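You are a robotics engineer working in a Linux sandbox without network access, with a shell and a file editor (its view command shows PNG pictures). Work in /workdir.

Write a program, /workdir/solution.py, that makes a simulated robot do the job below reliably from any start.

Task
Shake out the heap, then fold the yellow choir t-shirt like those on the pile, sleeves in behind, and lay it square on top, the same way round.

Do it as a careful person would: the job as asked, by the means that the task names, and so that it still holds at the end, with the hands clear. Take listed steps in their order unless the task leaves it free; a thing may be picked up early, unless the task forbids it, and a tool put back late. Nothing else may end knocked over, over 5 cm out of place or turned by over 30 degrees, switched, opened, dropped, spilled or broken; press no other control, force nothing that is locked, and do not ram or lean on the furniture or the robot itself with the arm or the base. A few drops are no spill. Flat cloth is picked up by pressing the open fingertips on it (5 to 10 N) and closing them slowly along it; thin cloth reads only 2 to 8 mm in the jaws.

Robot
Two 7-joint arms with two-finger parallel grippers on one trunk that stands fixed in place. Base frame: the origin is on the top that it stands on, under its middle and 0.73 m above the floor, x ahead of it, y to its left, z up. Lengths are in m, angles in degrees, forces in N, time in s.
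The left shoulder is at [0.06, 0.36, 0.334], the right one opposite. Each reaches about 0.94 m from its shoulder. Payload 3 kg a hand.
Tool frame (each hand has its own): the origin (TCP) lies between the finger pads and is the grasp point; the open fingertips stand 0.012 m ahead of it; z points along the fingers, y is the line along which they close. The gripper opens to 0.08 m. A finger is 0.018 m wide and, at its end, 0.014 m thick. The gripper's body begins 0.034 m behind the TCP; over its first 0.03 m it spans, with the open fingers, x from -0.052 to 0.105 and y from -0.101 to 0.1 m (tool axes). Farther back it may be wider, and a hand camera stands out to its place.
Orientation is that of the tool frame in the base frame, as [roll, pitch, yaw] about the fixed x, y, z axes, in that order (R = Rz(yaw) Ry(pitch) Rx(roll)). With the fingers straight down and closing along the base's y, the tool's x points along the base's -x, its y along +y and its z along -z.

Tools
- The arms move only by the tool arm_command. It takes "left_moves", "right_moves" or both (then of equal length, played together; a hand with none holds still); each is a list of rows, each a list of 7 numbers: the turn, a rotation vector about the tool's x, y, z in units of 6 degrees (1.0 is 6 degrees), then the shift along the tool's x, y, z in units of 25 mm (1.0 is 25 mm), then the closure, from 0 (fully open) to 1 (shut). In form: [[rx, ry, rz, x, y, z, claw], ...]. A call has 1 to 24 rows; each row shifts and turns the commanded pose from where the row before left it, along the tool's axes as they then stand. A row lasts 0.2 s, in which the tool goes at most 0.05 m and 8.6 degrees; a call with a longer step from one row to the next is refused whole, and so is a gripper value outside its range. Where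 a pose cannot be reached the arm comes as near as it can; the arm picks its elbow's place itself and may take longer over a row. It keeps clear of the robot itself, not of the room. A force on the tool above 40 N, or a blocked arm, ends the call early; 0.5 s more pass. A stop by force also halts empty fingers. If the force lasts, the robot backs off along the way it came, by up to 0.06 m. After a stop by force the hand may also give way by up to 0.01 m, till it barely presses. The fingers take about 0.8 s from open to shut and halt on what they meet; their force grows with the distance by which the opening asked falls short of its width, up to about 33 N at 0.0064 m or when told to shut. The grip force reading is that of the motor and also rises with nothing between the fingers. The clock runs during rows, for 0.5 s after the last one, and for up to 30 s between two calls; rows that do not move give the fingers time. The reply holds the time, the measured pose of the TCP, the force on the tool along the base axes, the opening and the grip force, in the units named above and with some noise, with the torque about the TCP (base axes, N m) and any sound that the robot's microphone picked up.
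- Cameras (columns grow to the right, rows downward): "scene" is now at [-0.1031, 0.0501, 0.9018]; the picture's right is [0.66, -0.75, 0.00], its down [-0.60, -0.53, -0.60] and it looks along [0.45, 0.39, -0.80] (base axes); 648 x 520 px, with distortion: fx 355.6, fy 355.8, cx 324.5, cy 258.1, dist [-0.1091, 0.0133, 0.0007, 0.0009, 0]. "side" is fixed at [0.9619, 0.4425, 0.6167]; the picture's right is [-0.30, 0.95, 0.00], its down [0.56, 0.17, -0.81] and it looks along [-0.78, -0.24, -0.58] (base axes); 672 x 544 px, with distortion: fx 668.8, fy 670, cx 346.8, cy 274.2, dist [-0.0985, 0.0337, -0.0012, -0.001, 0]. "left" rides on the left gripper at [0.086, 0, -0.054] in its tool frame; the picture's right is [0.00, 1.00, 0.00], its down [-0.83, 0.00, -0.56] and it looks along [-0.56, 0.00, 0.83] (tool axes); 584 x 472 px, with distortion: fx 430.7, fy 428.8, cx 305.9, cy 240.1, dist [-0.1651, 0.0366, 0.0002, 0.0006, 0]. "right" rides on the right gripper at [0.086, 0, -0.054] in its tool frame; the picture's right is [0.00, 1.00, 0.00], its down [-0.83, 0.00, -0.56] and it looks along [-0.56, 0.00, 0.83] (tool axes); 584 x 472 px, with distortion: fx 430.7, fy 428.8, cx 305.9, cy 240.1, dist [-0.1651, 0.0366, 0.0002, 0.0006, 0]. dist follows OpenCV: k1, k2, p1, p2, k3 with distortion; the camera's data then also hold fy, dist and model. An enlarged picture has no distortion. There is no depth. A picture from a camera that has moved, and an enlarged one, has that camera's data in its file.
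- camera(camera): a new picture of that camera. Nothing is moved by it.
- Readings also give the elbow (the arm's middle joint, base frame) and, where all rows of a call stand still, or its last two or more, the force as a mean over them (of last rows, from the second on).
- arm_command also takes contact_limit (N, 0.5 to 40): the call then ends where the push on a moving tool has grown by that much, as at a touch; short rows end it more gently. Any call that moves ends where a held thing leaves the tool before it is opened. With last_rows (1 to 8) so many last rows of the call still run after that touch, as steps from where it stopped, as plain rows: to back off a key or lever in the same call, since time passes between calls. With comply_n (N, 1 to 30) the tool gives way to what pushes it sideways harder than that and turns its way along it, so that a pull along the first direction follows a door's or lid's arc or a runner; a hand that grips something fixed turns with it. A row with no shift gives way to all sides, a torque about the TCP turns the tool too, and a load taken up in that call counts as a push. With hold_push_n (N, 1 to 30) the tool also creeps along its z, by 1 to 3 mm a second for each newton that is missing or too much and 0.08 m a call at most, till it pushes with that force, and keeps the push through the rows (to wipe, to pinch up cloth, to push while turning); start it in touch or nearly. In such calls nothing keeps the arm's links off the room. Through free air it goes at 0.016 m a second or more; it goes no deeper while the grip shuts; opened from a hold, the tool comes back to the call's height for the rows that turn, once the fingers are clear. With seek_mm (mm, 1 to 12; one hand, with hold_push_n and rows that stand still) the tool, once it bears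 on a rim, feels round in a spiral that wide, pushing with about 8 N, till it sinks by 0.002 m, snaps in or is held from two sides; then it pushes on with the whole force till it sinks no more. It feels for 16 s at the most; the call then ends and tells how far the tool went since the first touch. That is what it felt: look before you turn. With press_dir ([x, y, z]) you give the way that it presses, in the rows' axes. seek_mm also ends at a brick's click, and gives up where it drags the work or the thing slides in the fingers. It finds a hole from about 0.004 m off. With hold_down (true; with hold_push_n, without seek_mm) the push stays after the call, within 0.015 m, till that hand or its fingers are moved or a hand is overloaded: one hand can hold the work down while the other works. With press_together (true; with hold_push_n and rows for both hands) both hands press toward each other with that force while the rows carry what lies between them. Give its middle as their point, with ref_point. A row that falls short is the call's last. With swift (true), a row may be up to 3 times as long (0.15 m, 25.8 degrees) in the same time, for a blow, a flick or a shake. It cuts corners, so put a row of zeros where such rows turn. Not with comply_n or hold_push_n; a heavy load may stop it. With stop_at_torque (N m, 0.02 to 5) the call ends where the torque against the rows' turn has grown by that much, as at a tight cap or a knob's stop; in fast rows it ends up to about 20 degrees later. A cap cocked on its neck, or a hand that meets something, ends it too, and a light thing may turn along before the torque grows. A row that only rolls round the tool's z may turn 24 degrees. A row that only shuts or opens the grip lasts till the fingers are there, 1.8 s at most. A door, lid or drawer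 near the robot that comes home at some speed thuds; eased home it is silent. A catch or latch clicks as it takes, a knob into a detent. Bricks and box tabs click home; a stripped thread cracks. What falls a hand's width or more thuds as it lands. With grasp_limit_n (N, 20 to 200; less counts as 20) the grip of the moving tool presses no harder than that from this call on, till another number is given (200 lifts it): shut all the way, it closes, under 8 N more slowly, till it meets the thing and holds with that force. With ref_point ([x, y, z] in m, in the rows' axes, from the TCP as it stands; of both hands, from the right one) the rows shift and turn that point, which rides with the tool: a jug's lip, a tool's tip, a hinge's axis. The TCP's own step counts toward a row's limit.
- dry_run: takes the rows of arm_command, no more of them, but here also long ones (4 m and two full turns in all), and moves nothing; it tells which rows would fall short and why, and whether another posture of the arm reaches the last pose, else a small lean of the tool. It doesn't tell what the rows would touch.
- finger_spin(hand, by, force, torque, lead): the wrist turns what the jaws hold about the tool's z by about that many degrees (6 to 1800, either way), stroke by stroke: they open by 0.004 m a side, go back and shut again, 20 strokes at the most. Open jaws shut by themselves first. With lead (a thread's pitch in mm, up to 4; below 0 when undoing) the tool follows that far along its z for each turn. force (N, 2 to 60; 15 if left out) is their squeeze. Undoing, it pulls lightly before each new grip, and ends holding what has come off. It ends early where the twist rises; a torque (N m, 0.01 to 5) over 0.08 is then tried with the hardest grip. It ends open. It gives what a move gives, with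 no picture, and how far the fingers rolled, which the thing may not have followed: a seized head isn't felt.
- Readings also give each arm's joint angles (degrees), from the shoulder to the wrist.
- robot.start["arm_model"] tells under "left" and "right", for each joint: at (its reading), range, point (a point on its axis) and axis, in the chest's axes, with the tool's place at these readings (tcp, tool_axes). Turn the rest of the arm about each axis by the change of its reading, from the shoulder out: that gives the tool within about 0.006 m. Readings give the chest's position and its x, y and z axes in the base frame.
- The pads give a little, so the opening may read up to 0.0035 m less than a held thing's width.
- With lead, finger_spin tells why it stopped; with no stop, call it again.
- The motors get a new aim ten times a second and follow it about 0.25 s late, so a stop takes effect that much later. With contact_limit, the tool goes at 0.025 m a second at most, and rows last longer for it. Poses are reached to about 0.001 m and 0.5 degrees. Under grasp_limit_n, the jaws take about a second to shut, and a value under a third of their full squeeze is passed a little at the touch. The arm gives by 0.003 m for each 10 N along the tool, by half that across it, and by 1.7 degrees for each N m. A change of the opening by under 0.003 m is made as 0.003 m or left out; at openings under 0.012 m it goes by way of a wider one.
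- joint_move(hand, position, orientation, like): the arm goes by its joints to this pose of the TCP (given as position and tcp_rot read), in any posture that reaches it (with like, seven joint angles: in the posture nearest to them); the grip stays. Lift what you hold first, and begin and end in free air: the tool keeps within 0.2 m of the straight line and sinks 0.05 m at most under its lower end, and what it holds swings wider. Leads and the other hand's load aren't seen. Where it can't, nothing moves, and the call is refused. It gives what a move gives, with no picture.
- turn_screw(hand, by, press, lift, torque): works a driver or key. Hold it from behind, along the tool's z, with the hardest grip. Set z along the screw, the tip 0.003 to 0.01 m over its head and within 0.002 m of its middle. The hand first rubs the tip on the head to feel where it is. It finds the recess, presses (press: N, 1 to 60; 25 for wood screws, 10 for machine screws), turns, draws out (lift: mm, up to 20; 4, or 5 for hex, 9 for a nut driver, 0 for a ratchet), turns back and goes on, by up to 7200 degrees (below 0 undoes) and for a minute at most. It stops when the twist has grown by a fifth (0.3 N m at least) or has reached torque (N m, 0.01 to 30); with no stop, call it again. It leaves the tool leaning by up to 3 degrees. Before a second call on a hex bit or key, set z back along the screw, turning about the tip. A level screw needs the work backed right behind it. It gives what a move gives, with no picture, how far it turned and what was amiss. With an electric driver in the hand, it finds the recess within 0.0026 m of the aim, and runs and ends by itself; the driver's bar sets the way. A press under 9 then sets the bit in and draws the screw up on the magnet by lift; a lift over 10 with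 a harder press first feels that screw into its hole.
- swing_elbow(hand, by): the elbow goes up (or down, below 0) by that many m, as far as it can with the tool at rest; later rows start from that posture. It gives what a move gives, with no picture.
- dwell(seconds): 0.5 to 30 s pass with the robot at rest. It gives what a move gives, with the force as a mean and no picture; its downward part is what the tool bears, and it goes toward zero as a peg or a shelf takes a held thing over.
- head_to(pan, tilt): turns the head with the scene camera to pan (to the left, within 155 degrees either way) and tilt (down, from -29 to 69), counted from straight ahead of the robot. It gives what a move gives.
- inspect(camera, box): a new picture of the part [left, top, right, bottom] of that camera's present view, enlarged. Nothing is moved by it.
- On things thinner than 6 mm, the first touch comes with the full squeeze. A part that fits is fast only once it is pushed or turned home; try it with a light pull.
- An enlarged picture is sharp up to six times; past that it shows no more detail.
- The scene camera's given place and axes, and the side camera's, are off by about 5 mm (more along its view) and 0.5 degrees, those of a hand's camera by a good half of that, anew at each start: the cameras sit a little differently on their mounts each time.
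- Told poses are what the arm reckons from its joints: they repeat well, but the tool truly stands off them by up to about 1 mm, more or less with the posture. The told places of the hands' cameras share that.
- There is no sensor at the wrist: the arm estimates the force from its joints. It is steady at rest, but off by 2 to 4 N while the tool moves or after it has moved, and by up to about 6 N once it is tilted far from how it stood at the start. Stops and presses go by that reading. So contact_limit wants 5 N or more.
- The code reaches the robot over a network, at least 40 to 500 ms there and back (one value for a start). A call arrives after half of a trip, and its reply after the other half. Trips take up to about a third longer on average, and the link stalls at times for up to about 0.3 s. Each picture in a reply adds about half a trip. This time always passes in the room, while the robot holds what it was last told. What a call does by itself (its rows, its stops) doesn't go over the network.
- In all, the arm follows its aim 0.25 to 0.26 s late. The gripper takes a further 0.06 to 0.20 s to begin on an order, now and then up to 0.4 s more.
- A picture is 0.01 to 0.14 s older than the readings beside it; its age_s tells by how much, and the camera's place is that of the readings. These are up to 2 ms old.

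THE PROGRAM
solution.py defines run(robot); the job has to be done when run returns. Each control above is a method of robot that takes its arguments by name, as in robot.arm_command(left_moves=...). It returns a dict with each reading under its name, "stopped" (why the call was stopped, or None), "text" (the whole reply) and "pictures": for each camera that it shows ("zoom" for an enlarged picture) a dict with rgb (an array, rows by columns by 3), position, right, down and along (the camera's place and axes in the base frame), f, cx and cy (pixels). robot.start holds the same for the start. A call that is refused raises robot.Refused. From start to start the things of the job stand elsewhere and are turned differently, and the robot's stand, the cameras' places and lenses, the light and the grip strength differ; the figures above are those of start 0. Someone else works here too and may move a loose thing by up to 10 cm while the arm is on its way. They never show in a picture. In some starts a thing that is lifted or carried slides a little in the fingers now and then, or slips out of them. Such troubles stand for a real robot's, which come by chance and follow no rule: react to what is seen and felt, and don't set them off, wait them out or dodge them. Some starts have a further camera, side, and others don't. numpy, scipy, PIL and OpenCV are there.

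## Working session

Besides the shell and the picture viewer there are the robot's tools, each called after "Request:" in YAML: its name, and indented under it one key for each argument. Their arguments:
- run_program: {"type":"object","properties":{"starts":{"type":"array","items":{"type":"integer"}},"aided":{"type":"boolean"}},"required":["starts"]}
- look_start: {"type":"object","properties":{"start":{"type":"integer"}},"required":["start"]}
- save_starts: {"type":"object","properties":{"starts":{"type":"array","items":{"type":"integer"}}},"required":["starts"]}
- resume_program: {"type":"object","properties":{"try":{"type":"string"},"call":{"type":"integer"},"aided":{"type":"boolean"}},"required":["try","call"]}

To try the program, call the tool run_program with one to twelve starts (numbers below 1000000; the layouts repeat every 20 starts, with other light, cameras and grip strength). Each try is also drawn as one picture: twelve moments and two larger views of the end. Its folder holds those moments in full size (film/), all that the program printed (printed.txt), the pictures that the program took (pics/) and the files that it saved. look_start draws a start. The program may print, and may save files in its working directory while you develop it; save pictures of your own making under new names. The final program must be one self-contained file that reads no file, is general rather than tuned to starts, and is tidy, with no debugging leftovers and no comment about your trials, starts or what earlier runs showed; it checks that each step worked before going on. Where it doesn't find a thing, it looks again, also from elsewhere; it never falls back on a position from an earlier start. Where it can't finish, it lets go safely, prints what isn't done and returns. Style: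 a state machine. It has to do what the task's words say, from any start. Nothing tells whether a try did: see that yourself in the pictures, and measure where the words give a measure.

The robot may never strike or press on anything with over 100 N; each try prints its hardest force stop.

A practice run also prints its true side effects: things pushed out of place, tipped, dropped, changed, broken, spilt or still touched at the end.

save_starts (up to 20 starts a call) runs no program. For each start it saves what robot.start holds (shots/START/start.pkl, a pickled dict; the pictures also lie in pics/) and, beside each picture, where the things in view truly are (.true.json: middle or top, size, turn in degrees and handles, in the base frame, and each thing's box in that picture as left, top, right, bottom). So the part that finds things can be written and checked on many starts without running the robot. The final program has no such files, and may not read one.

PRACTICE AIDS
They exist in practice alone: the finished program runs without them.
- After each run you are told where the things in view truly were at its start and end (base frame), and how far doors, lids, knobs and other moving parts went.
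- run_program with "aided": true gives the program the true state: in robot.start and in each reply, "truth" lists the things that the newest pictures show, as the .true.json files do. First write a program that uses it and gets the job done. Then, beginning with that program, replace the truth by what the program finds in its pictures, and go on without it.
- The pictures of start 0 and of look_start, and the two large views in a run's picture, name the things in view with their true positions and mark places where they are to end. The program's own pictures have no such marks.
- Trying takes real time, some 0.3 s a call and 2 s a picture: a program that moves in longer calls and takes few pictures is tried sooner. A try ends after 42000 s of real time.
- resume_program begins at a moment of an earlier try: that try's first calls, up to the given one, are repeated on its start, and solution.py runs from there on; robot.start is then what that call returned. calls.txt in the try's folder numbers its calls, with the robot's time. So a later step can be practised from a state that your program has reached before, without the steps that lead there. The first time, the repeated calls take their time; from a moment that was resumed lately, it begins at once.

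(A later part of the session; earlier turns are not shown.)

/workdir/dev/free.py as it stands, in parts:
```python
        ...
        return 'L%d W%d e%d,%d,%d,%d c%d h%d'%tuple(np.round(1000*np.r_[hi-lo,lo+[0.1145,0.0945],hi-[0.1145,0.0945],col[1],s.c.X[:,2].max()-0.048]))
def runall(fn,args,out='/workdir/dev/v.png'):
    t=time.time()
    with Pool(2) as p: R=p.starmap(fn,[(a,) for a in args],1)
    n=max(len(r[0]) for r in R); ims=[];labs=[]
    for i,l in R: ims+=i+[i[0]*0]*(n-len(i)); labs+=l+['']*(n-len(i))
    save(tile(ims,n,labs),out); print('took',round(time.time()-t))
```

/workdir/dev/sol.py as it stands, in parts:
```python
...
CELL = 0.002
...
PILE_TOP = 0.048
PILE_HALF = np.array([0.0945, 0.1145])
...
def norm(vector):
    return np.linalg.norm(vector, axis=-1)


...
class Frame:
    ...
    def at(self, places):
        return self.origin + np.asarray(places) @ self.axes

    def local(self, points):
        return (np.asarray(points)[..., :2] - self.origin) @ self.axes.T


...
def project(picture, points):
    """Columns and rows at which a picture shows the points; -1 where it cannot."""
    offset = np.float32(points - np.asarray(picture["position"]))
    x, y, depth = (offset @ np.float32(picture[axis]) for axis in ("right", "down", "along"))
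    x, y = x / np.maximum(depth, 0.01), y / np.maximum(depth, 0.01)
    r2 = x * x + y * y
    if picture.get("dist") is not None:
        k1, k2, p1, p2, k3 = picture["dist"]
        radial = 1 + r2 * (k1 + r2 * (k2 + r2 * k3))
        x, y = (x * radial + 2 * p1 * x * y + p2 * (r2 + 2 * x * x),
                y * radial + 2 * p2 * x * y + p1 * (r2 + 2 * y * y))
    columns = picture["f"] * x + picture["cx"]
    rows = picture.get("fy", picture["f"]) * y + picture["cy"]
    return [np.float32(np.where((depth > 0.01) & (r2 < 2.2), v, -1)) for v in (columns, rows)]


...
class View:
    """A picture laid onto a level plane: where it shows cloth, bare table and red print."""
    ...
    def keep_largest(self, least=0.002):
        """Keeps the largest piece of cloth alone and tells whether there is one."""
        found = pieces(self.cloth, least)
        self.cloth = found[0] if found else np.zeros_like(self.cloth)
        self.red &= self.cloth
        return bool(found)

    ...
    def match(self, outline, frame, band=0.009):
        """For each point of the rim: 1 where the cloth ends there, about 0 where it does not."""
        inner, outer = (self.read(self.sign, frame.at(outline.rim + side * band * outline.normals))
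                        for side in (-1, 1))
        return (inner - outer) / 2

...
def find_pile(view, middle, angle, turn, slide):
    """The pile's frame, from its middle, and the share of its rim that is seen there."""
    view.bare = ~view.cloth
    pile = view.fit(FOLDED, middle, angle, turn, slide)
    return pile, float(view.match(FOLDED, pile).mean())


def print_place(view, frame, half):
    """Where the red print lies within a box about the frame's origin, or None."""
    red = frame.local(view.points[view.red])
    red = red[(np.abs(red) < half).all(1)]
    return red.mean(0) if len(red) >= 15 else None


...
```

Request:
run_program:
  starts: [68,69,70,71,72,73,74,75,76,77,78,79]

```text
start 68: the program ran to its end; ended at 294 s after 179 calls; force stops 0; side effects: none; picture: runs/025_start68/film.png
truly, at the start (base frame, m): yellow choir t-shirt middle [0.42, 0.464, 0.033], its own corners (two of the hem, then the upper outer ends) [[0.485, 0.467, 0.002], [0.429, 0.469, 0.001], [0.392, 0.562, 0.001], [0.477, 0.387, 0.006]], the middle of its top edge [0.338, 0.47, 0.002], 20% lying open; folded choir t-shirt middle [0.335, 0.221, 0.037], turned 98.0 degrees; folded choir t-shirt middle [0.332, 0.214, 0.016], turned 97.0 degrees; shirt board middle [0.336, 0.22, 0.003], turned 98.0 degrees
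truly, at the end (base frame, m): yellow choir t-shirt middle [0.348, 0.211, 0.059], its own corners (two of the hem, then the upper outer ends) [[0.259, 0.204, 0.049], [0.252, 0.23, 0.049], [0.329, 0.17, 0.048], [0.306, 0.225, 0.068]], the middle of its top edge [0.231, 0.203, 0.058], 28% lying open; folded choir t-shirt middle [0.335, 0.221, 0.037], turned 98.0 degrees; folded choir t-shirt middle [0.332, 0.214, 0.016], turned 97.0 degrees; shirt board middle [0.336, 0.22, 0.003], turned 98.0 degrees
0 s: survey
0 s: take_heap
14 s: hang
33 s: hang
43 s: take_second_corner
49 s: spread
61 s: choose_holds
63 s: assess
65 s: take_hem
72 s: hang
81 s: take_second_corner
87 s: spread
101 s: choose_holds
102 s: assess
104 s: take_hem
113 s: hang
121 s: take_second_corner
134 s: spread
147 s: choose_holds
148 s: assess
152 s: take_hem
160 s: hang
170 s: take_second_corner
176 s: spread
188 s: choose_holds
189 s: assess
193 s: take_shoulders
206 s: lay_by_shoulders
222 s: assess
230 s: halve
249 s: take_fold
266 s: stack
280 s: pat
290 s: check
Done: the shirt lies folded on the pile.

start 69: the program ran to its end; ended at 1252 s after 734 calls; force stops 0; side effects: none; picture: runs/025_start69/film.png
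truly, at the start (base frame, m): yellow choir t-shirt middle [0.422, 0.481, 0.03], its own corners (two of the hem, then the upper outer ends) [[0.432, 0.513, 0.002], [0.444, 0.454, 0.002], [0.433, 0.37, 0.001], [0.372, 0.517, 0.001]], the middle of its top edge [0.415, 0.463, 0.052], 20% lying open; folded choir t-shirt middle [0.344, 0.186, 0.037], turned 99.0 degrees; folded choir t-shirt middle [0.341, 0.178, 0.016], turned 97.0 degrees; shirt board middle [0.344, 0.184, 0.003], turned 98.0 degrees
truly, at the end (base frame, m): yellow choir t-shirt middle [0.356, 0.172, 0.06], its own corners (two of the hem, then the upper outer ends) [[0.255, 0.159, 0.049], [0.237, 0.196, 0.049], [0.338, 0.128, 0.049], [0.326, 0.212, 0.062]], the middle of its top edge [0.254, 0.157, 0.058], 27% lying open; folded choir t-shirt middle [0.344, 0.186, 0.037], turned 99.0 degrees; folded choir t-shirt middle [0.341, 0.178, 0.016], turned 97.0 degrees; shirt board middle [0.345, 0.184, 0.003], turned 98.0 degrees
s: survey
0 s: take_heap
15 s: hang
36 s: hang
45 s: take_second_corner
52 s: spread
65 s: choose_holds
67 s: assess
69 s: take_shoulders
82 s: lay_by_shoulders
Trouble: the shirt slipped out of the fingers
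90 s: recover
94 s: hang
103 s: take_second_corner
110 s: spread
125 s: choose_holds
126 s: assess
128 s: take_hem
139 s: hang
149 s: take_second_corner
155 s: spread
169 s: choose_holds
170 s: assess
173 s: take_shoulders
185 s: lay_by_shoulders
202 s: assess
210 s: take_side
219 s: lay_by_side
229 s: assess
235 s: take_side
243 s: lay_by_side
252 s: assess
256 s: halve
275 s: take_fold
293 s: stack
307 s: pat
317 s: check
319 s: take_off
329 s: hang
351 s: hang
361 s: take_second_corner
367 s: spread
380 s: choose_holds
382 s: assess
384 s: take_shoulders
394 s: lay_by_shoulders
411 s: assess
420 s: take_side
430 s: lay_by_side
439 s: assess
446 s: take_side
455 s: lay_by_side
466 s: assess
471 s: halve
490 s: take_fold
507 s: stack
521 s: pat
531 s: check
533 s: take_off
543 s: hang
563 s: hang
573 s: take_second_corner
579 s: spread
592 s: choose_holds
594 s: assess
596 s: take_hem
605 s: hang
614 s: take_second_corner
620 s: spread
633 s: choose_holds
634 s: assess
637 s: take_shoulders
651 s: lay_by_shoulders
668 s: assess
675 s: halve
695 s: take_fold
712 s: stack
727 s: pat
738 s: check
740 s: take_off
750 s: hang
772 s: hang
781 s: take_second_corner
787 s: spread
802 s: choose_holds
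804 s: assess
806 s: take_shoulders
819 s: lay_by_shoulders
835 s: assess
844 s: take_side
854 s: lay_by_side
864 s: assess
869 s: take_side
878 s: lay_by_side
Trouble: the shirt slipped out of the fingers
879 s: recover
882 s: hang
891 s: take_second_corner
898 s: spread
912 s: choose_holds
919 s: lay_by_side
930 s: assess
935 s: take_side
944 s: lay_by_side
953 s: assess
958 s: take_side
967 s: lay_by_side
Trouble: the shirt slipped out of the fingers
968 s: recover
971 s: hang
980 s: take_second_corner
986 s: spread
1000 s: choose_holds
1001 s: assess
1004 s: take_hem
1010 s: hang
1019 s: take_second_corner
1025 s: spread
1039 s: choose_holds
1047 s: lay_by_side
1060 s: assess
1066 s: take_hem
1075 s: hang
1084 s: take_second_corner
1090 s: spread
1103 s: choose_holds
1105 s: assess
1107 s: take_hem
1114 s: hang
1123 s: take_second_corner
1130 s: spread
1143 s: choose_holds
1144 s: assess
1147 s: take_shoulders
1159 s: lay_by_shoulders
1178 s: assess
1187 s: halve
1207 s: take_fold
1223 s: stack
1238 s: pat
1248 s: check
Done: the shirt lies folded on the pile.

start 70: the program ran to its end; ended at 510 s after 301 calls; force stops 0; side effects: none; picture: runs/025_start70/film.png
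truly, at the start (base frame, m): yellow choir t-shirt middle [0.43, 0.476, 0.033], its own corners (two of the hem, then the upper outer ends) [[0.365, 0.473, 0.002], [0.42, 0.471, 0.001], [0.458, 0.378, 0.001], [0.373, 0.554, 0.006]], the middle of its top edge [0.512, 0.47, 0.002], 20% lying open; folded choir t-shirt middle [0.298, 0.225, 0.037], turned 93.0 degrees; folded choir t-shirt middle [0.294, 0.222, 0.016], turned 92.0 degrees; shirt board middle [0.298, 0.224, 0.003], turned 92.0 degrees
truly, at the end (base frame, m): yellow choir t-shirt middle [0.311, 0.216, 0.06], its own corners (two of the hem, then the upper outer ends) [[0.228, 0.214, 0.052], [0.21, 0.293, 0.049], [0.257, 0.198, 0.049], [0.313, 0.243, 0.058]], the middle of its top edge [0.204, 0.196, 0.049], 28% lying open; folded choir t-shirt middle [0.298, 0.225, 0.037], turned 93.0 degrees; folded choir t-shirt middle [0.294, 0.222, 0.016], turned 92.0 degrees; shirt board middle [0.298, 0.224, 0.003], turned 92.0 degrees
0 s: survey
0 s: take_heap
14 s: hang
37 s: hang
46 s: take_second_corner
52 s: spread
65 s: choose_holds
66 s: assess
69 s: take_shoulders
78 s: lay_by_shoulders
96 s: assess
104 s: take_hem
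115 s: hang
124 s: take_second_corner
131 s: spread
143 s: choose_holds
144 s: assess
147 s: take_hem
156 s: hang
165 s: take_second_corner
171 s: spread
183 s: choose_holds
185 s: assess
187 s: take_shoulders
201 s: lay_by_shoulders
218 s: assess
226 s: halve
245 s: take_fold
261 s: stack
276 s: pat
287 s: check
289 s: take_off
299 s: hang
322 s: hang
331 s: take_second_corner
337 s: spread
351 s: choose_holds
353 s: assess
355 s: take_shoulders
365 s: lay_by_shoulders
382 s: assess
391 s: take_side
403 s: lay_by_side
413 s: assess
418 s: take_side
428 s: lay_by_side
438 s: assess
443 s: halve
463 s: take_fold
482 s: stack
494 s: pat
506 s: check
Done: the shirt lies folded on the pile.

start 71: the program ran to its end; ended at 186 s after 100 calls; force stops 0; side effects: none; picture: runs/025_start71/film.png
truly, at the start (base frame, m): yellow choir t-shirt middle [0.422, 0.481, 0.03], its own corners (two of the hem, then the upper outer ends) [[0.432, 0.513, 0.002], [0.444, 0.454, 0.002], [0.433, 0.37, 0.001], [0.372, 0.517, 0.001]], the middle of its top edge [0.415, 0.463, 0.052], 20% lying open; folded choir t-shirt middle [0.342, 0.219, 0.037], turned 96.0 degrees; folded choir t-shirt middle [0.338, 0.214, 0.016], turned 95.0 degrees; shirt board middle [0.342, 0.218, 0.003], turned 95.0 degrees
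truly, at the end (base frame, m): yellow choir t-shirt middle [0.35, 0.21, 0.06], its own corners (two of the hem, then the upper outer ends) [[0.268, 0.213, 0.05], [0.261, 0.25, 0.058], [0.3, 0.177, 0.049], [0.335, 0.232, 0.055]], the middle of its top edge [0.242, 0.186, 0.049], 28% lying open; folded choir t-shirt middle [0.342, 0.219, 0.037], turned 96.0 degrees; folded choir t-shirt middle [0.338, 0.214, 0.016], turned 95.0 degrees; shirt board middle [0.342, 0.218, 0.003], turned 95.0 degrees
truly, parts that move: brown master box left back ear turns from 90 (shut) to 0 (open) degrees: 0 at the start, 0 to 0 on the way, 0 at the end
0 s: survey
0 s: take_heap
16 s: hang
38 s: hang
48 s: take_second_corner
54 s: spread
69 s: choose_holds
71 s: assess
73 s: take_shoulders
89 s: lay_by_shoulders
107 s: assess
116 s: halve
138 s: take_fold
156 s: stack
170 s: pat
182 s: check
Done: the shirt lies folded on the pile.

start 72: the program ran to its end; ended at 480 s after 240 calls; force stops 0; side effects: none; picture: runs/025_start72/film.png
truly, at the start (base frame, m): yellow choir t-shirt middle [0.42, 0.464, 0.033], its own corners (two of the hem, then the upper outer ends) [[0.485, 0.467, 0.002], [0.43, 0.469, 0.001], [0.392, 0.562, 0.001], [0.477, 0.386, 0.006]], the middle of its top edge [0.338, 0.47, 0.002], 20% lying open; folded choir t-shirt middle [0.325, 0.22, 0.037], turned 75.0 degrees; folded choir t-shirt middle [0.324, 0.222, 0.016], turned 74.0 degrees; shirt board middle [0.325, 0.218, 0.003], turned 75.0 degrees
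truly, at the end (base frame, m): yellow choir t-shirt middle [0.329, 0.205, 0.061], its own corners (two of the hem, then the upper outer ends) [[0.273, 0.202, 0.058], [0.258, 0.247, 0.051], [0.303, 0.171, 0.049], [0.283, 0.248, 0.06]], the middle of its top edge [0.217, 0.261, 0.05], 29% lying open; folded choir t-shirt middle [0.325, 0.22, 0.037], turned 75.0 degrees; folded choir t-shirt middle [0.324, 0.222, 0.016], turned 74.0 degrees; shirt board middle [0.325, 0.218, 0.003], turned 75.0 degrees
0 s: survey
0 s: take_heap
17 s: hang
42 s: hang
52 s: take_second_corner
61 s: spread
75 s: choose_holds
77 s: assess
80 s: take_shoulders
80 s: take_hem
97 s: hang
107 s: take_second_corner
115 s: spread
129 s: choose_holds
132 s: assess
135 s: take_hem
146 s: hang
158 s: take_second_corner
166 s: spread
180 s: choose_holds
182 s: assess
186 s: take_hem
200 s: hang
210 s: take_second_corner
218 s: spread
234 s: choose_holds
236 s: assess
240 s: take_hem
252 s: hang
262 s: take_second_corner
270 s: spread
286 s: choose_holds
288 s: assess
292 s: take_hem
306 s: hang
317 s: take_second_corner
326 s: spread
342 s: choose_holds
344 s: assess
348 s: take_shoulders
368 s: lay_by_shoulders
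387 s: assess
396 s: halve
422 s: take_fold
444 s: stack
462 s: pat
475 s: check
Done: the shirt lies folded on the pile.

start 73: the program ran to its end; ended at 772 s after 429 calls; force stops 4, the hardest at 63 N; side effects: none; picture: runs/025_start73/film.png
truly, at the start (base frame, m): yellow choir t-shirt middle [0.428, 0.459, 0.03], its own corners (two of the hem, then the upper outer ends) [[0.418, 0.428, 0.002], [0.406, 0.486, 0.002], [0.417, 0.57, 0.001], [0.477, 0.423, 0.001]], the middle of its top edge [0.435, 0.477, 0.051], 19% lying open; folded choir t-shirt middle [0.319, 0.182, 0.037], turned 68.0 degrees; folded choir t-shirt middle [0.319, 0.178, 0.016], turned 67.0 degrees; shirt board middle [0.319, 0.18, 0.003], turned 67.0 degrees
truly, at the end (base frame, m): yellow choir t-shirt middle [0.323, 0.164, 0.06], its own corners (two of the hem, then the upper outer ends) [[0.246, 0.201, 0.05], [0.255, 0.245, 0.049], [0.273, 0.139, 0.049], [0.307, 0.193, 0.067]], the middle of its top edge [0.223, 0.206, 0.05], 28% lying open; folded choir t-shirt middle [0.319, 0.182, 0.037], turned 68.0 degrees; folded choir t-shirt middle [0.319, 0.178, 0.016], turned 67.0 degrees; shirt board middle [0.319, 0.18, 0.003], turned 67.0 degrees
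0 s: survey
0 s: take_heap
16 s: hang
40 s: hang
49 s: take_second_corner
56 s: spread
71 s: choose_holds
72 s: assess
76 s: take_shoulders
76 s: take_hem
94 s: hang
104 s: take_second_corner
112 s: spread
Trouble: the shirt slipped out of the fingers
114 s: recover
118 s: hang
128 s: take_second_corner
134 s: spread
149 s: choose_holds
151 s: assess
153 s: take_hem
163 s: hang
174 s: take_second_corner
182 s: spread
196 s: choose_holds
198 s: assess
201 s: take_hem
211 s: hang
221 s: take_second_corner
228 s: spread
243 s: choose_holds
244 s: assess
247 s: take_shoulders
263 s: lay_by_shoulders
281 s: assess
290 s: take_shoulders
290 s: take_hem
298 s: hang
307 s: take_second_corner
315 s: spread
330 s: choose_holds
338 s: lay_by_side
351 s: assess
357 s: take_side
366 s: lay_by_side
376 s: assess
381 s: take_hem
Trouble: the fingers found no hold
409 s: recover
410 s: assess
416 s: take_hem
427 s: hang
438 s: take_second_corner
446 s: spread
461 s: choose_holds
462 s: assess
465 s: take_shoulders
480 s: lay_by_shoulders
498 s: assess
506 s: halve
528 s: take_fold
533 s: take_heap
547 s: hang
570 s: hang
580 s: take_second_corner
587 s: spread
602 s: choose_holds
603 s: assess
607 s: take_shoulders
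620 s: lay_by_shoulders
637 s: assess
647 s: take_side
658 s: lay_by_side
669 s: assess
675 s: take_side
686 s: lay_by_side
695 s: assess
701 s: halve
720 s: take_fold
740 s: stack
754 s: pat
767 s: check
Done: the shirt lies folded on the pile.

start 74: the program ran to its end; ended at 492 s after 297 calls; force stops 0; side effects: none; picture: runs/025_start74/film.png
truly, at the start (base frame, m): yellow choir t-shirt middle [0.43, 0.476, 0.033], its own corners (two of the hem, then the upper outer ends) [[0.365, 0.473, 0.002], [0.42, 0.471, 0.001], [0.458, 0.378, 0.001], [0.373, 0.554, 0.006]], the middle of its top edge [0.512, 0.47, 0.002], 20% lying open; folded choir t-shirt middle [0.34, 0.219, 0.037], turned 80.0 degrees; folded choir t-shirt middle [0.339, 0.224, 0.016], turned 79.0 degrees; shirt board middle [0.34, 0.217, 0.003], turned 80.0 degrees
truly, at the end (base frame, m): yellow choir t-shirt middle [0.345, 0.202, 0.06], its own corners (two of the hem, then the upper outer ends) [[0.252, 0.228, 0.049], [0.259, 0.261, 0.049], [0.325, 0.159, 0.049], [0.326, 0.239, 0.062]], the middle of its top edge [0.242, 0.232, 0.062], 26% lying open; folded choir t-shirt middle [0.34, 0.219, 0.037], turned 80.0 degrees; folded choir t-shirt middle [0.339, 0.224, 0.016], turned 79.0 degrees; shirt board middle [0.34, 0.217, 0.003], turned 80.0 degrees
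0 s: survey
0 s: take_heap
14 s: hang
36 s: hang
46 s: take_second_corner
52 s: spread
67 s: choose_holds
68 s: assess
71 s: take_hem
82 s: hang
91 s: take_second_corner
98 s: spread
110 s: choose_holds
112 s: assess
114 s: take_hem
125 s: hang
135 s: take_second_corner
141 s: spread
154 s: choose_holds
155 s: assess
158 s: take_hem
168 s: hang
178 s: take_second_corner
186 s: spread
200 s: choose_holds
202 s: assess
204 s: take_hem
216 s: hang
226 s: take_second_corner
232 s: spread
246 s: choose_holds
248 s: assess
250 s: take_hem
259 s: hang
268 s: take_second_corner
275 s: spread
289 s: choose_holds
290 s: assess
293 s: take_shoulders
293 s: take_hem
304 s: hang
313 s: take_second_corner
320 s: spread
335 s: choose_holds
336 s: assess
339 s: take_hem
348 s: hang
357 s: take_second_corner
365 s: spread
377 s: choose_holds
379 s: assess
381 s: take_shoulders
396 s: lay_by_shoulders
416 s: assess
424 s: halve
444 s: take_fold
462 s: stack
476 s: pat
487 s: check
Done: the shirt lies folded on the pile.

start 75: the program ran to its end; ended at 228 s after 140 calls; force stops 0; side effects: none; picture: runs/025_start75/film.png
truly, at the start (base frame, m): yellow choir t-shirt middle [0.43, 0.476, 0.033], its own corners (two of the hem, then the upper outer ends) [[0.365, 0.473, 0.002], [0.42, 0.471, 0.001], [0.458, 0.378, 0.001], [0.373, 0.554, 0.006]], the middle of its top edge [0.512, 0.47, 0.002], 20% lying open; folded choir t-shirt middle [0.324, 0.203, 0.037], turned 103.0 degrees; folded choir t-shirt middle [0.321, 0.196, 0.016], turned 102.0 degrees; shirt board middle [0.324, 0.202, 0.003], turned 103.0 degrees
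truly, at the end (base frame, m): yellow choir t-shirt middle [0.339, 0.195, 0.06], its own corners (two of the hem, then the upper outer ends) [[0.253, 0.153, 0.049], [0.248, 0.184, 0.049], [0.316, 0.142, 0.049], [0.302, 0.192, 0.063]], the middle of its top edge [0.231, 0.171, 0.052], 27% lying open; folded choir t-shirt middle [0.324, 0.203, 0.037], turned 103.0 degrees; folded choir t-shirt middle [0.321, 0.196, 0.016], turned 102.0 degrees; shirt board middle [0.325, 0.202, 0.003], turned 103.0 degrees
0 s: survey
0 s: take_heap
14 s: hang
35 s: hang
44 s: take_second_corner
50 s: spread
62 s: choose_holds
63 s: assess
65 s: take_hem
76 s: hang
85 s: take_second_corner
91 s: spread
104 s: choose_holds
112 s: lay_by_side
125 s: assess
130 s: take_shoulders
143 s: lay_by_shoulders
159 s: assess
167 s: halve
185 s: take_fold
200 s: stack
213 s: pat
224 s: check
Done: the shirt lies folded on the pile.

start 76: the program ran to its end; ended at 1416 s after 845 calls; force stops 0; side effects: none; picture: runs/025_start76/film.png
truly, at the start (base frame, m): yellow choir t-shirt middle [0.43, 0.476, 0.033], its own corners (two of the hem, then the upper outer ends) [[0.365, 0.473, 0.002], [0.42, 0.471, 0.001], [0.458, 0.378, 0.001], [0.373, 0.554, 0.006]], the middle of its top edge [0.512, 0.47, 0.002], 20% lying open; folded choir t-shirt middle [0.326, 0.176, 0.037], turned 78.0 degrees; folded choir t-shirt middle [0.325, 0.18, 0.016], turned 77.0 degrees; shirt board middle [0.326, 0.174, 0.003], turned 78.0 degrees
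truly, at the end (base frame, m): yellow choir t-shirt middle [0.369, -0.164, 0.033], its own corners (two of the hem, then the upper outer ends) [[0.353, -0.136, 0.009], [0.349, -0.121, 0.001], [0.453, -0.177, 0.001], [0.286, -0.143, 0.011]], the middle of its top edge [0.345, -0.172, 0.056], 17% lying open; folded choir t-shirt middle [0.326, 0.176, 0.037], turned 78.0 degrees; folded choir t-shirt middle [0.325, 0.18, 0.016], turned 77.0 degrees; shirt board middle [0.326, 0.174, 0.003], turned 78.0 degrees
econd_corner
136 s: spread
148 s: choose_holds
155 s: lay_by_side
167 s: assess
172 s: take_shoulders
184 s: lay_by_shoulders
201 s: assess
209 s: halve
227 s: take_fold
243 s: stack
259 s: pat
269 s: check
271 s: take_off
281 s: hang
301 s: hang
311 s: take_second_corner
318 s: spread
331 s: choose_holds
332 s: assess
336 s: take_shoulders
347 s: lay_by_shoulders
365 s: assess
373 s: take_side
383 s: lay_by_side
392 s: assess
397 s: take_side
406 s: lay_by_side
417 s: assess
422 s: halve
438 s: take_fold
456 s: stack
471 s: pat
482 s: check
484 s: take_off
495 s: hang
516 s: hang
526 s: take_second_corner
532 s: spread
547 s: choose_holds
548 s: assess
551 s: take_shoulders
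562 s: lay_by_shoulders
580 s: assess
589 s: take_side
598 s: lay_by_side
607 s: assess
612 s: take_side
622 s: lay_by_side
632 s: assess
637 s: halve
656 s: take_fold
673 s: stack
686 s: pat
698 s: check
700 s: take_off
711 s: hang
731 s: hang
740 s: take_second_corner
746 s: spread
760 s: choose_holds
761 s: assess
764 s: take_shoulders
774 s: lay_by_shoulders
791 s: assess
800 s: take_side
808 s: lay_by_side
818 s: assess
824 s: take_shoulders
824 s: take_hem
831 s: hang
Trouble: the shirt slipped out of the fingers
832 s: recover
834 s: assess
838 s: take_side
850 s: lay_by_side
859 s: assess
865 s: take_shoulders
865 s: take_hem
875 s: hang
884 s: take_second_corner
891 s: spread
903 s: choose_holds
909 s: lay_by_side
923 s: assess
927 s: take_shoulders
940 s: lay_by_shoulders
957 s: assess
965 s: take_side
973 s: lay_by_side
982 s: assess
986 s: halve
1002 s: take_fold
1017 s: stack
1030 s: pat
1042 s: check
1044 s: take_off
1054 s: hang
1076 s: hang
1085 s: take_second_corner
1092 s: spread
1104 s: choose_holds
1105 s: assess
1107 s: take_hem
1118 s: hang
1127 s: take_second_corner
1133 s: spread
1147 s: choose_holds
1149 s: assess
1151 s: take_hem
1162 s: hang
1172 s: take_second_corner
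1179 s: spread
1192 s: choose_holds
1194 s: assess
1196 s: take_shoulders
1196 s: take_hem
1206 s: hang
1215 s: take_second_corner
1222 s: spread
1235 s: choose_holds
1237 s: assess
1239 s: take_hem
1246 s: hang
1255 s: take_second_corner
1261 s: spread
1275 s: choose_holds
1277 s: assess
1280 s: take_hem
1290 s: hang
1301 s: take_second_corner
1308 s: spread
1321 s: choose_holds
1323 s: assess
1325 s: take_hem
1336 s: hang
1346 s: take_second_corner
1352 s: spread
1366 s: choose_holds
1372 s: lay_by_side
1384 s: assess
1389 s: take_shoulders
Not done: the shirt does not lie folded on the pile.

start 77: the program ran to its end; ended at 177 s after 100 calls; force stops 0; side effects: none; picture: runs/025_start77/film.png
truly, at the start (base frame, m): yellow choir t-shirt middle [0.422, 0.481, 0.03], its own corners (two of the hem, then the upper outer ends) [[0.432, 0.513, 0.002], [0.444, 0.454, 0.002], [0.433, 0.37, 0.001], [0.372, 0.517, 0.001]], the middle of its top edge [0.415, 0.463, 0.052], 20% lying open; folded choir t-shirt middle [0.336, 0.208, 0.037], turned 77.0 degrees; folded choir t-shirt middle [0.335, 0.211, 0.016], turned 76.0 degrees; shirt board middle [0.336, 0.206, 0.003], turned 77.0 degrees
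truly, at the end (base frame, m): yellow choir t-shirt middle [0.339, 0.19, 0.059], its own corners (two of the hem, then the upper outer ends) [[0.253, 0.21, 0.049], [0.256, 0.244, 0.054], [0.284, 0.16, 0.049], [0.338, 0.227, 0.056]], the middle of its top edge [0.231, 0.219, 0.058], 27% lying open; folded choir t-shirt middle [0.336, 0.208, 0.037], turned 77.0 degrees; folded choir t-shirt middle [0.335, 0.211, 0.016], turned 76.0 degrees; shirt board middle [0.336, 0.206, 0.003], turned 77.0 degrees
0 s: survey
0 s: take_heap
15 s: hang
36 s: hang
46 s: take_second_corner
52 s: spread
65 s: choose_holds
66 s: assess
69 s: take_shoulders
84 s: lay_by_shoulders
101 s: assess
109 s: halve
128 s: take_fold
146 s: stack
160 s: pat
172 s: check
Done: the shirt lies folded on the pile.

start 78: the program ran to its end; ended at 169 s after 100 calls; force stops 0; side effects: none; picture: runs/025_start78/film.png
truly, at the start (base frame, m): yellow choir t-shirt middle [0.422, 0.481, 0.03], its own corners (two of the hem, then the upper outer ends) [[0.432, 0.513, 0.002], [0.444, 0.454, 0.002], [0.433, 0.37, 0.001], [0.372, 0.517, 0.001]], the middle of its top edge [0.415, 0.463, 0.052], 20% lying open; folded choir t-shirt middle [0.285, 0.188, 0.037], turned 85.0 degrees; folded choir t-shirt middle [0.284, 0.191, 0.016], turned 84.0 degrees
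truly, at the end (base frame, m): yellow choir t-shirt middle [0.297, 0.172, 0.059], its own corners (two of the hem, then the upper outer ends) [[0.208, 0.178, 0.049], [0.221, 0.216, 0.053], [0.236, 0.145, 0.049], [0.293, 0.22, 0.058]], the middle of its top edge [0.18, 0.175, 0.053], 29% lying open; folded choir t-shirt middle [0.285, 0.188, 0.037], turned 85.0 degrees; folded choir t-shirt middle [0.284, 0.191, 0.016], turned 84.0 degrees; shirt board middle [0.285, 0.186, 0.003], turned 84.0 degrees
0 s: survey
0 s: take_heap
14 s: hang
34 s: hang
43 s: take_second_corner
49 s: spread
62 s: choose_holds
65 s: assess
67 s: take_shoulders
81 s: lay_by_shoulders
97 s: assess
105 s: halve
124 s: take_fold
140 s: stack
153 s: pat
164 s: check
Done: the shirt lies folded on the pile.

start 79: the program ran to its end; ended at 169 s after 97 calls; force stops 0; side effects: none; picture: runs/025_start79/film.png
truly, at the start (base frame, m): yellow choir t-shirt middle [0.422, 0.481, 0.03], its own corners (two of the hem, then the upper outer ends) [[0.432, 0.512, 0.002], [0.444, 0.454, 0.002], [0.433, 0.37, 0.001], [0.373, 0.517, 0.001]], the middle of its top edge [0.415, 0.463, 0.052], 20% lying open; folded choir t-shirt middle [0.295, 0.196, 0.037], turned 80.0 degrees; folded choir t-shirt middle [0.294, 0.201, 0.016], turned 79.0 degrees; shirt board middle [0.295, 0.195, 0.003], turned 80.0 degrees
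truly, at the end (base frame, m): yellow choir t-shirt middle [0.305, 0.182, 0.061], its own corners (two of the hem, then the upper outer ends) [[0.214, 0.169, 0.052], [0.229, 0.204, 0.057], [0.257, 0.142, 0.049], [0.28, 0.224, 0.057]], the middle of its top edge [0.196, 0.212, 0.049], 27% lying open; folded choir t-shirt middle [0.295, 0.196, 0.037], turned 80.0 degrees; folded choir t-shirt middle [0.294, 0.201, 0.016], turned 79.0 degrees; shirt board middle [0.295, 0.195, 0.003], turned 80.0 degrees
0 s: survey
0 s: take_heap
14 s: hang
35 s: hang
44 s: take_second_corner
50 s: spread
63 s: choose_holds
64 s: assess
67 s: take_shoulders
78 s: lay_by_shoulders
95 s: assess
104 s: halve
124 s: take_fold
140 s: stack
153 s: pat
164 s: check
Done: the shirt lies folded on the pile.
```

```bash
cd /workdir && cat > dev/checks.py <<'E'
# all views of state `check` of clean runs: python3 dev/checks.py 025
import sys,glob,json,os,re,pickle; sys.path.insert(0,'/workdir/dev')
import numpy as np, cv2
import sol
from sol import *
def load(f):
    p=json.load(open(f[:-4]+'.json')); p['rgb']=cv2.imread(f)[...,::-1].copy(); return p
def timeline(d):
    calls=[l.split() for l in open(d+'/calls.txt')]
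    cams=[(int(c[0]),float(c[1]),c[3]) for c in calls if c[3] in('camera','inspect')]
    pics=sorted(f for f in glob.glob(d+'/pics/*.png') if not os.path.basename(f).startswith('000'))
    st=[(int(m[1]),m[2]) for m in (re.match(r'(\d+) s: (\w+)',l) for l in open(d+'/printed.txt')) if m]
    return calls,cams,pics,st
if __name__=='__main__':
    d=sorted(glob.glob(f'runs/{sys.argv[1]}_*'))[1]
    calls,cams,pics,st=timeline(d)
    print(len(cams),len(pics)); print(cams[:12]); print([os.path.basename(p) for p in pics[:12]]); print(cams[-4:],[os.path.basename(p) for p in pics[-4:]]); print(st[:5])
E
python3 dev/checks.py 025
```

```text
147 147
[(4, 7.5, 'camera'), (12, 20.8, 'camera'), (17, 29.8, 'inspect'), (19, 32.2, 'camera'), (24, 40.7, 'camera'), (26, 45.0, 'inspect'), (28, 47.6, 'camera'), (37, 65.5, 'inspect'), (41, 69.4, 'inspect'), (45, 76.2, 'camera'), (46, 76.4, 'camera'), (59, 99.2, 'camera')]
['005_left.png', '015_scene.png', '021_zoom.png', '024_right.png', '030_scene.png', '032_zoom.png', '035_left.png', '046_zoom.png', '051_zoom.png', '056_left.png', '057_right.png', '074_scene.png']
[(714, 1215.2, 'camera'), (717, 1218.5, 'camera'), (718, 1218.7, 'camera'), (733, 1250.1, 'camera')] ['767_left.png', '770_left.png', '771_right.png', '787_left.png']
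[(0, 'survey'), (0, 'take_heap'), (15, 'hang'), (36, 'hang'), (45, 'take_second_corner')]
```

```bash
cd /workdir && cat > dev/checks2.py <<'E'
from checks import *
TRUE={68:(.335,.221,8),69:(.344,.186,9),70:(.298,.225,3),71:(.342,.219,6),72:(.325,.22,-15),73:(.319,.182,-22),74:(.34,.219,-10),75:(.324,.203,13),76:(.326,.176,-12),77:(.336,.208,-13),78:(.285,.188,-5),79:(.295,.196,-10)}
def states_of(d):
    calls,cams,pics,st=timeline(d)
    out=[]
    for (n,t,k),f in zip(cams,pics):
        i=max([j for j,(ts,s) in enumerate(st) if ts<=t-0.05]+[0])
        out.append((t,f,st[i][1],i))
    return out,st
def ortho(pic,fr,h,half=0.17,res=0.001):
    g=np.mgrid[-half:half:res,-half:half:res]; v,u=g[0],-g[1]
    pts=np.dstack([fr.at(np.dstack([u,v])),np.full(u.shape,h)])
    return cv2.remap(pic['rgb'],*project(pic,pts),cv2.INTER_LINEAR)
if __name__=='__main__':
    tiles=[]
    for d in sorted(glob.glob(f'runs/{sys.argv[1]}_*')):
        n=int(d.split('start')[1]); S,st=states_of(d)
        lefts=[(t,f,s,i) for t,f,s,i in S if f.endswith('left.png') and abs(load(f)['position'][2]-0.33)<0.06 and load(f)['position'][1]>0.0 and load(f)['along'][1]>-0.3]
        pile=None
        for t,f,s,i in S:
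            if not f.endswith('left.png'): continue
            pic=load(f)
            if s=='take_fold' and pic['position'][2]>0.25:
                o=np.array(TRUE[n][:2]) if n in TRUE else (0.33,0.2)
                v=View(pic,(o-0.26,o+0.26),PILE_TOP-0.008); pile,seen=find_pile(v,o,TRUE[n][2] if n in TRUE else 0,45,0.12)
            if pic['position'][2]>0.25 and pile is not None and (s=='check' or s=='take_off'):
                v=View(pic,(pile.origin-0.26,pile.origin+0.26),PILE_TOP+0.005); v.keep_largest()
                loc=pile.local(v.points[v.cloth]); over=np.abs(loc)-PILE_HALF; out=(over.max(1)>0.018).sum()*CELL**2; notes=print_place(v,pile,PILE_HALF)
                ok=out<0.0001 and notes is not None and norm(notes-(0,0.042))<0.025
                print(n,t,'OK ' if ok else 'REJ','out cm2 %.1f'%(out*1e4),'notes',np.round(notes*1000),'over u-,u+,v-,v+',np.round(1000*np.array([-loc[:,0].min()-PILE_HALF[0],loc[:,0].max()-PILE_HALF[0],-loc[:,1].min()-PILE_HALF[1],loc[:,1].max()-PILE_HALF[1]])),'pile err',np.round(1000*pile.local(np.array(TRUE[n][:2]))) if n in TRUE else '',round(pile.angle,1))
                im=ortho(pic,pile,PILE_TOP+0.005,0.16)[...,::-1].copy(); im=cv2.convertScaleAbs(im,alpha=200/np.percentile(im.max(2),90))
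                a,b=(PILE_HALF*1000).astype(int); cv2.rectangle(im,(160-a,160-b),(160+a,160+b),(255,0,0),1); cv2.rectangle(im,(145-a,145-b),(175+a,175+b),(255,255,255),1)
                cv2.putText(im,f'{n} {t:.0f}s '+('OK' if ok else 'REJ'),(3,14),0,0.55,(0,255,0) if ok else (0,0,255),2); tiles.append(im[:320,:320])
    while len(tiles)%5: tiles.append(np.zeros_like(tiles[0]))
    cv2.imwrite('dev/v.png',np.vstack([np.hstack(tiles[i:i+5]) for i in range(0,len(tiles),5)]))
E
python3 dev/checks2.py 025
```

```text
68 292.5 OK  out cm2 0.0 notes [-20.  36.] over u-,u+,v-,v+ [12. -7.  8.  6.] pile err [ 2. -1.] 8.0
69 319.2 REJ out cm2 1.1 notes [-22.  29.] over u-,u+,v-,v+ [20. -8.  8. -6.] pile err [ 4. -1.] 9.5
69 533.2 REJ out cm2 0.0 notes [-28.  33.] over u-,u+,v-,v+ [16. -4.  7.  1.] pile err [ 4. -1.] 10.5
69 739.8 REJ out cm2 0.0 notes [-23.  30.] over u-,u+,v-,v+ [17. -7.  6.  6.] pile err [ 4. -1.] 10.5
69 1250.1 OK  out cm2 0.0 notes [-22.  39.] over u-,u+,v-,v+ [18. -8.  0. -2.] pile err [ 4. -1.] 10.5
70 289.1 REJ out cm2 0.0 notes [-24.  35.] over u-,u+,v-,v+ [14. -8. -2. -0.] pile err [ 0. -1.] 3.5
70 507.8 OK  out cm2 0.0 notes [-19.  34.] over u-,u+,v-,v+ [11.  6. -6.  2.] pile err [ 0. -1.] 3.5
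71 183.8 OK  out cm2 0.0 notes [-20.  28.] over u-,u+,v-,v+ [14. -3.  4. -2.] pile err [-2.  0.] 6.5
72 477.3 OK  out cm2 0.0 notes [-16.  34.] over u-,u+,v-,v+ [13. -2. 13.  7.] pile err [1. 2.] -14.5
73 769.3 OK  out cm2 0.0 notes [-17.  34.] over u-,u+,v-,v+ [11. -8. -3.  2.] pile err [ 1. -4.] -23.5
74 490.1 OK  out cm2 0.0 notes [-23.  33.] over u-,u+,v-,v+ [13. -7. -1.  1.] pile err [2. 0.] -9.5
75 225.8 OK  out cm2 0.0 notes [-11.  33.] over u-,u+,v-,v+ [13. -4. -2.  4.] pile err [-1.  0.] 15.0
76 271.2 REJ out cm2 6.6 notes [-27.  38.] over u-,u+,v-,v+ [26. -1.  2.  8.] pile err [-0. -1.] -10.5
76 484.1 OK  out cm2 0.0 notes [-20.  33.] over u-,u+,v-,v+ [11.  1. -5.  2.] pile err [ 2. -2.] -12.5
76 700.2 REJ out cm2 0.4 notes [-27.  39.] over u-,u+,v-,v+ [20. -3. -5. 16.] pile err [ 2. -2.] -12.0
76 1044.1 REJ out cm2 2.4 notes [-27.  36.] over u-,u+,v-,v+ [23. -7.  8. 13.] pile err [-0. -1.] -10.5
77 175.3 REJ out cm2 0.6 notes [-22.  29.] over u-,u+,v-,v+ [19. -9.  7. -3.] pile err [3. 2.] -12.5
78 166.5 REJ out cm2 0.1 notes [-22.  30.] over u-,u+,v-,v+ [18. -7.  2.  4.] pile err [0. 0.] -4.5
79 166.4 OK  out cm2 0.0 notes [-12.  32.] over u-,u+,v-,v+ [12. -2.  1. 10.] pile err [-0. -3.] -9.0
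```

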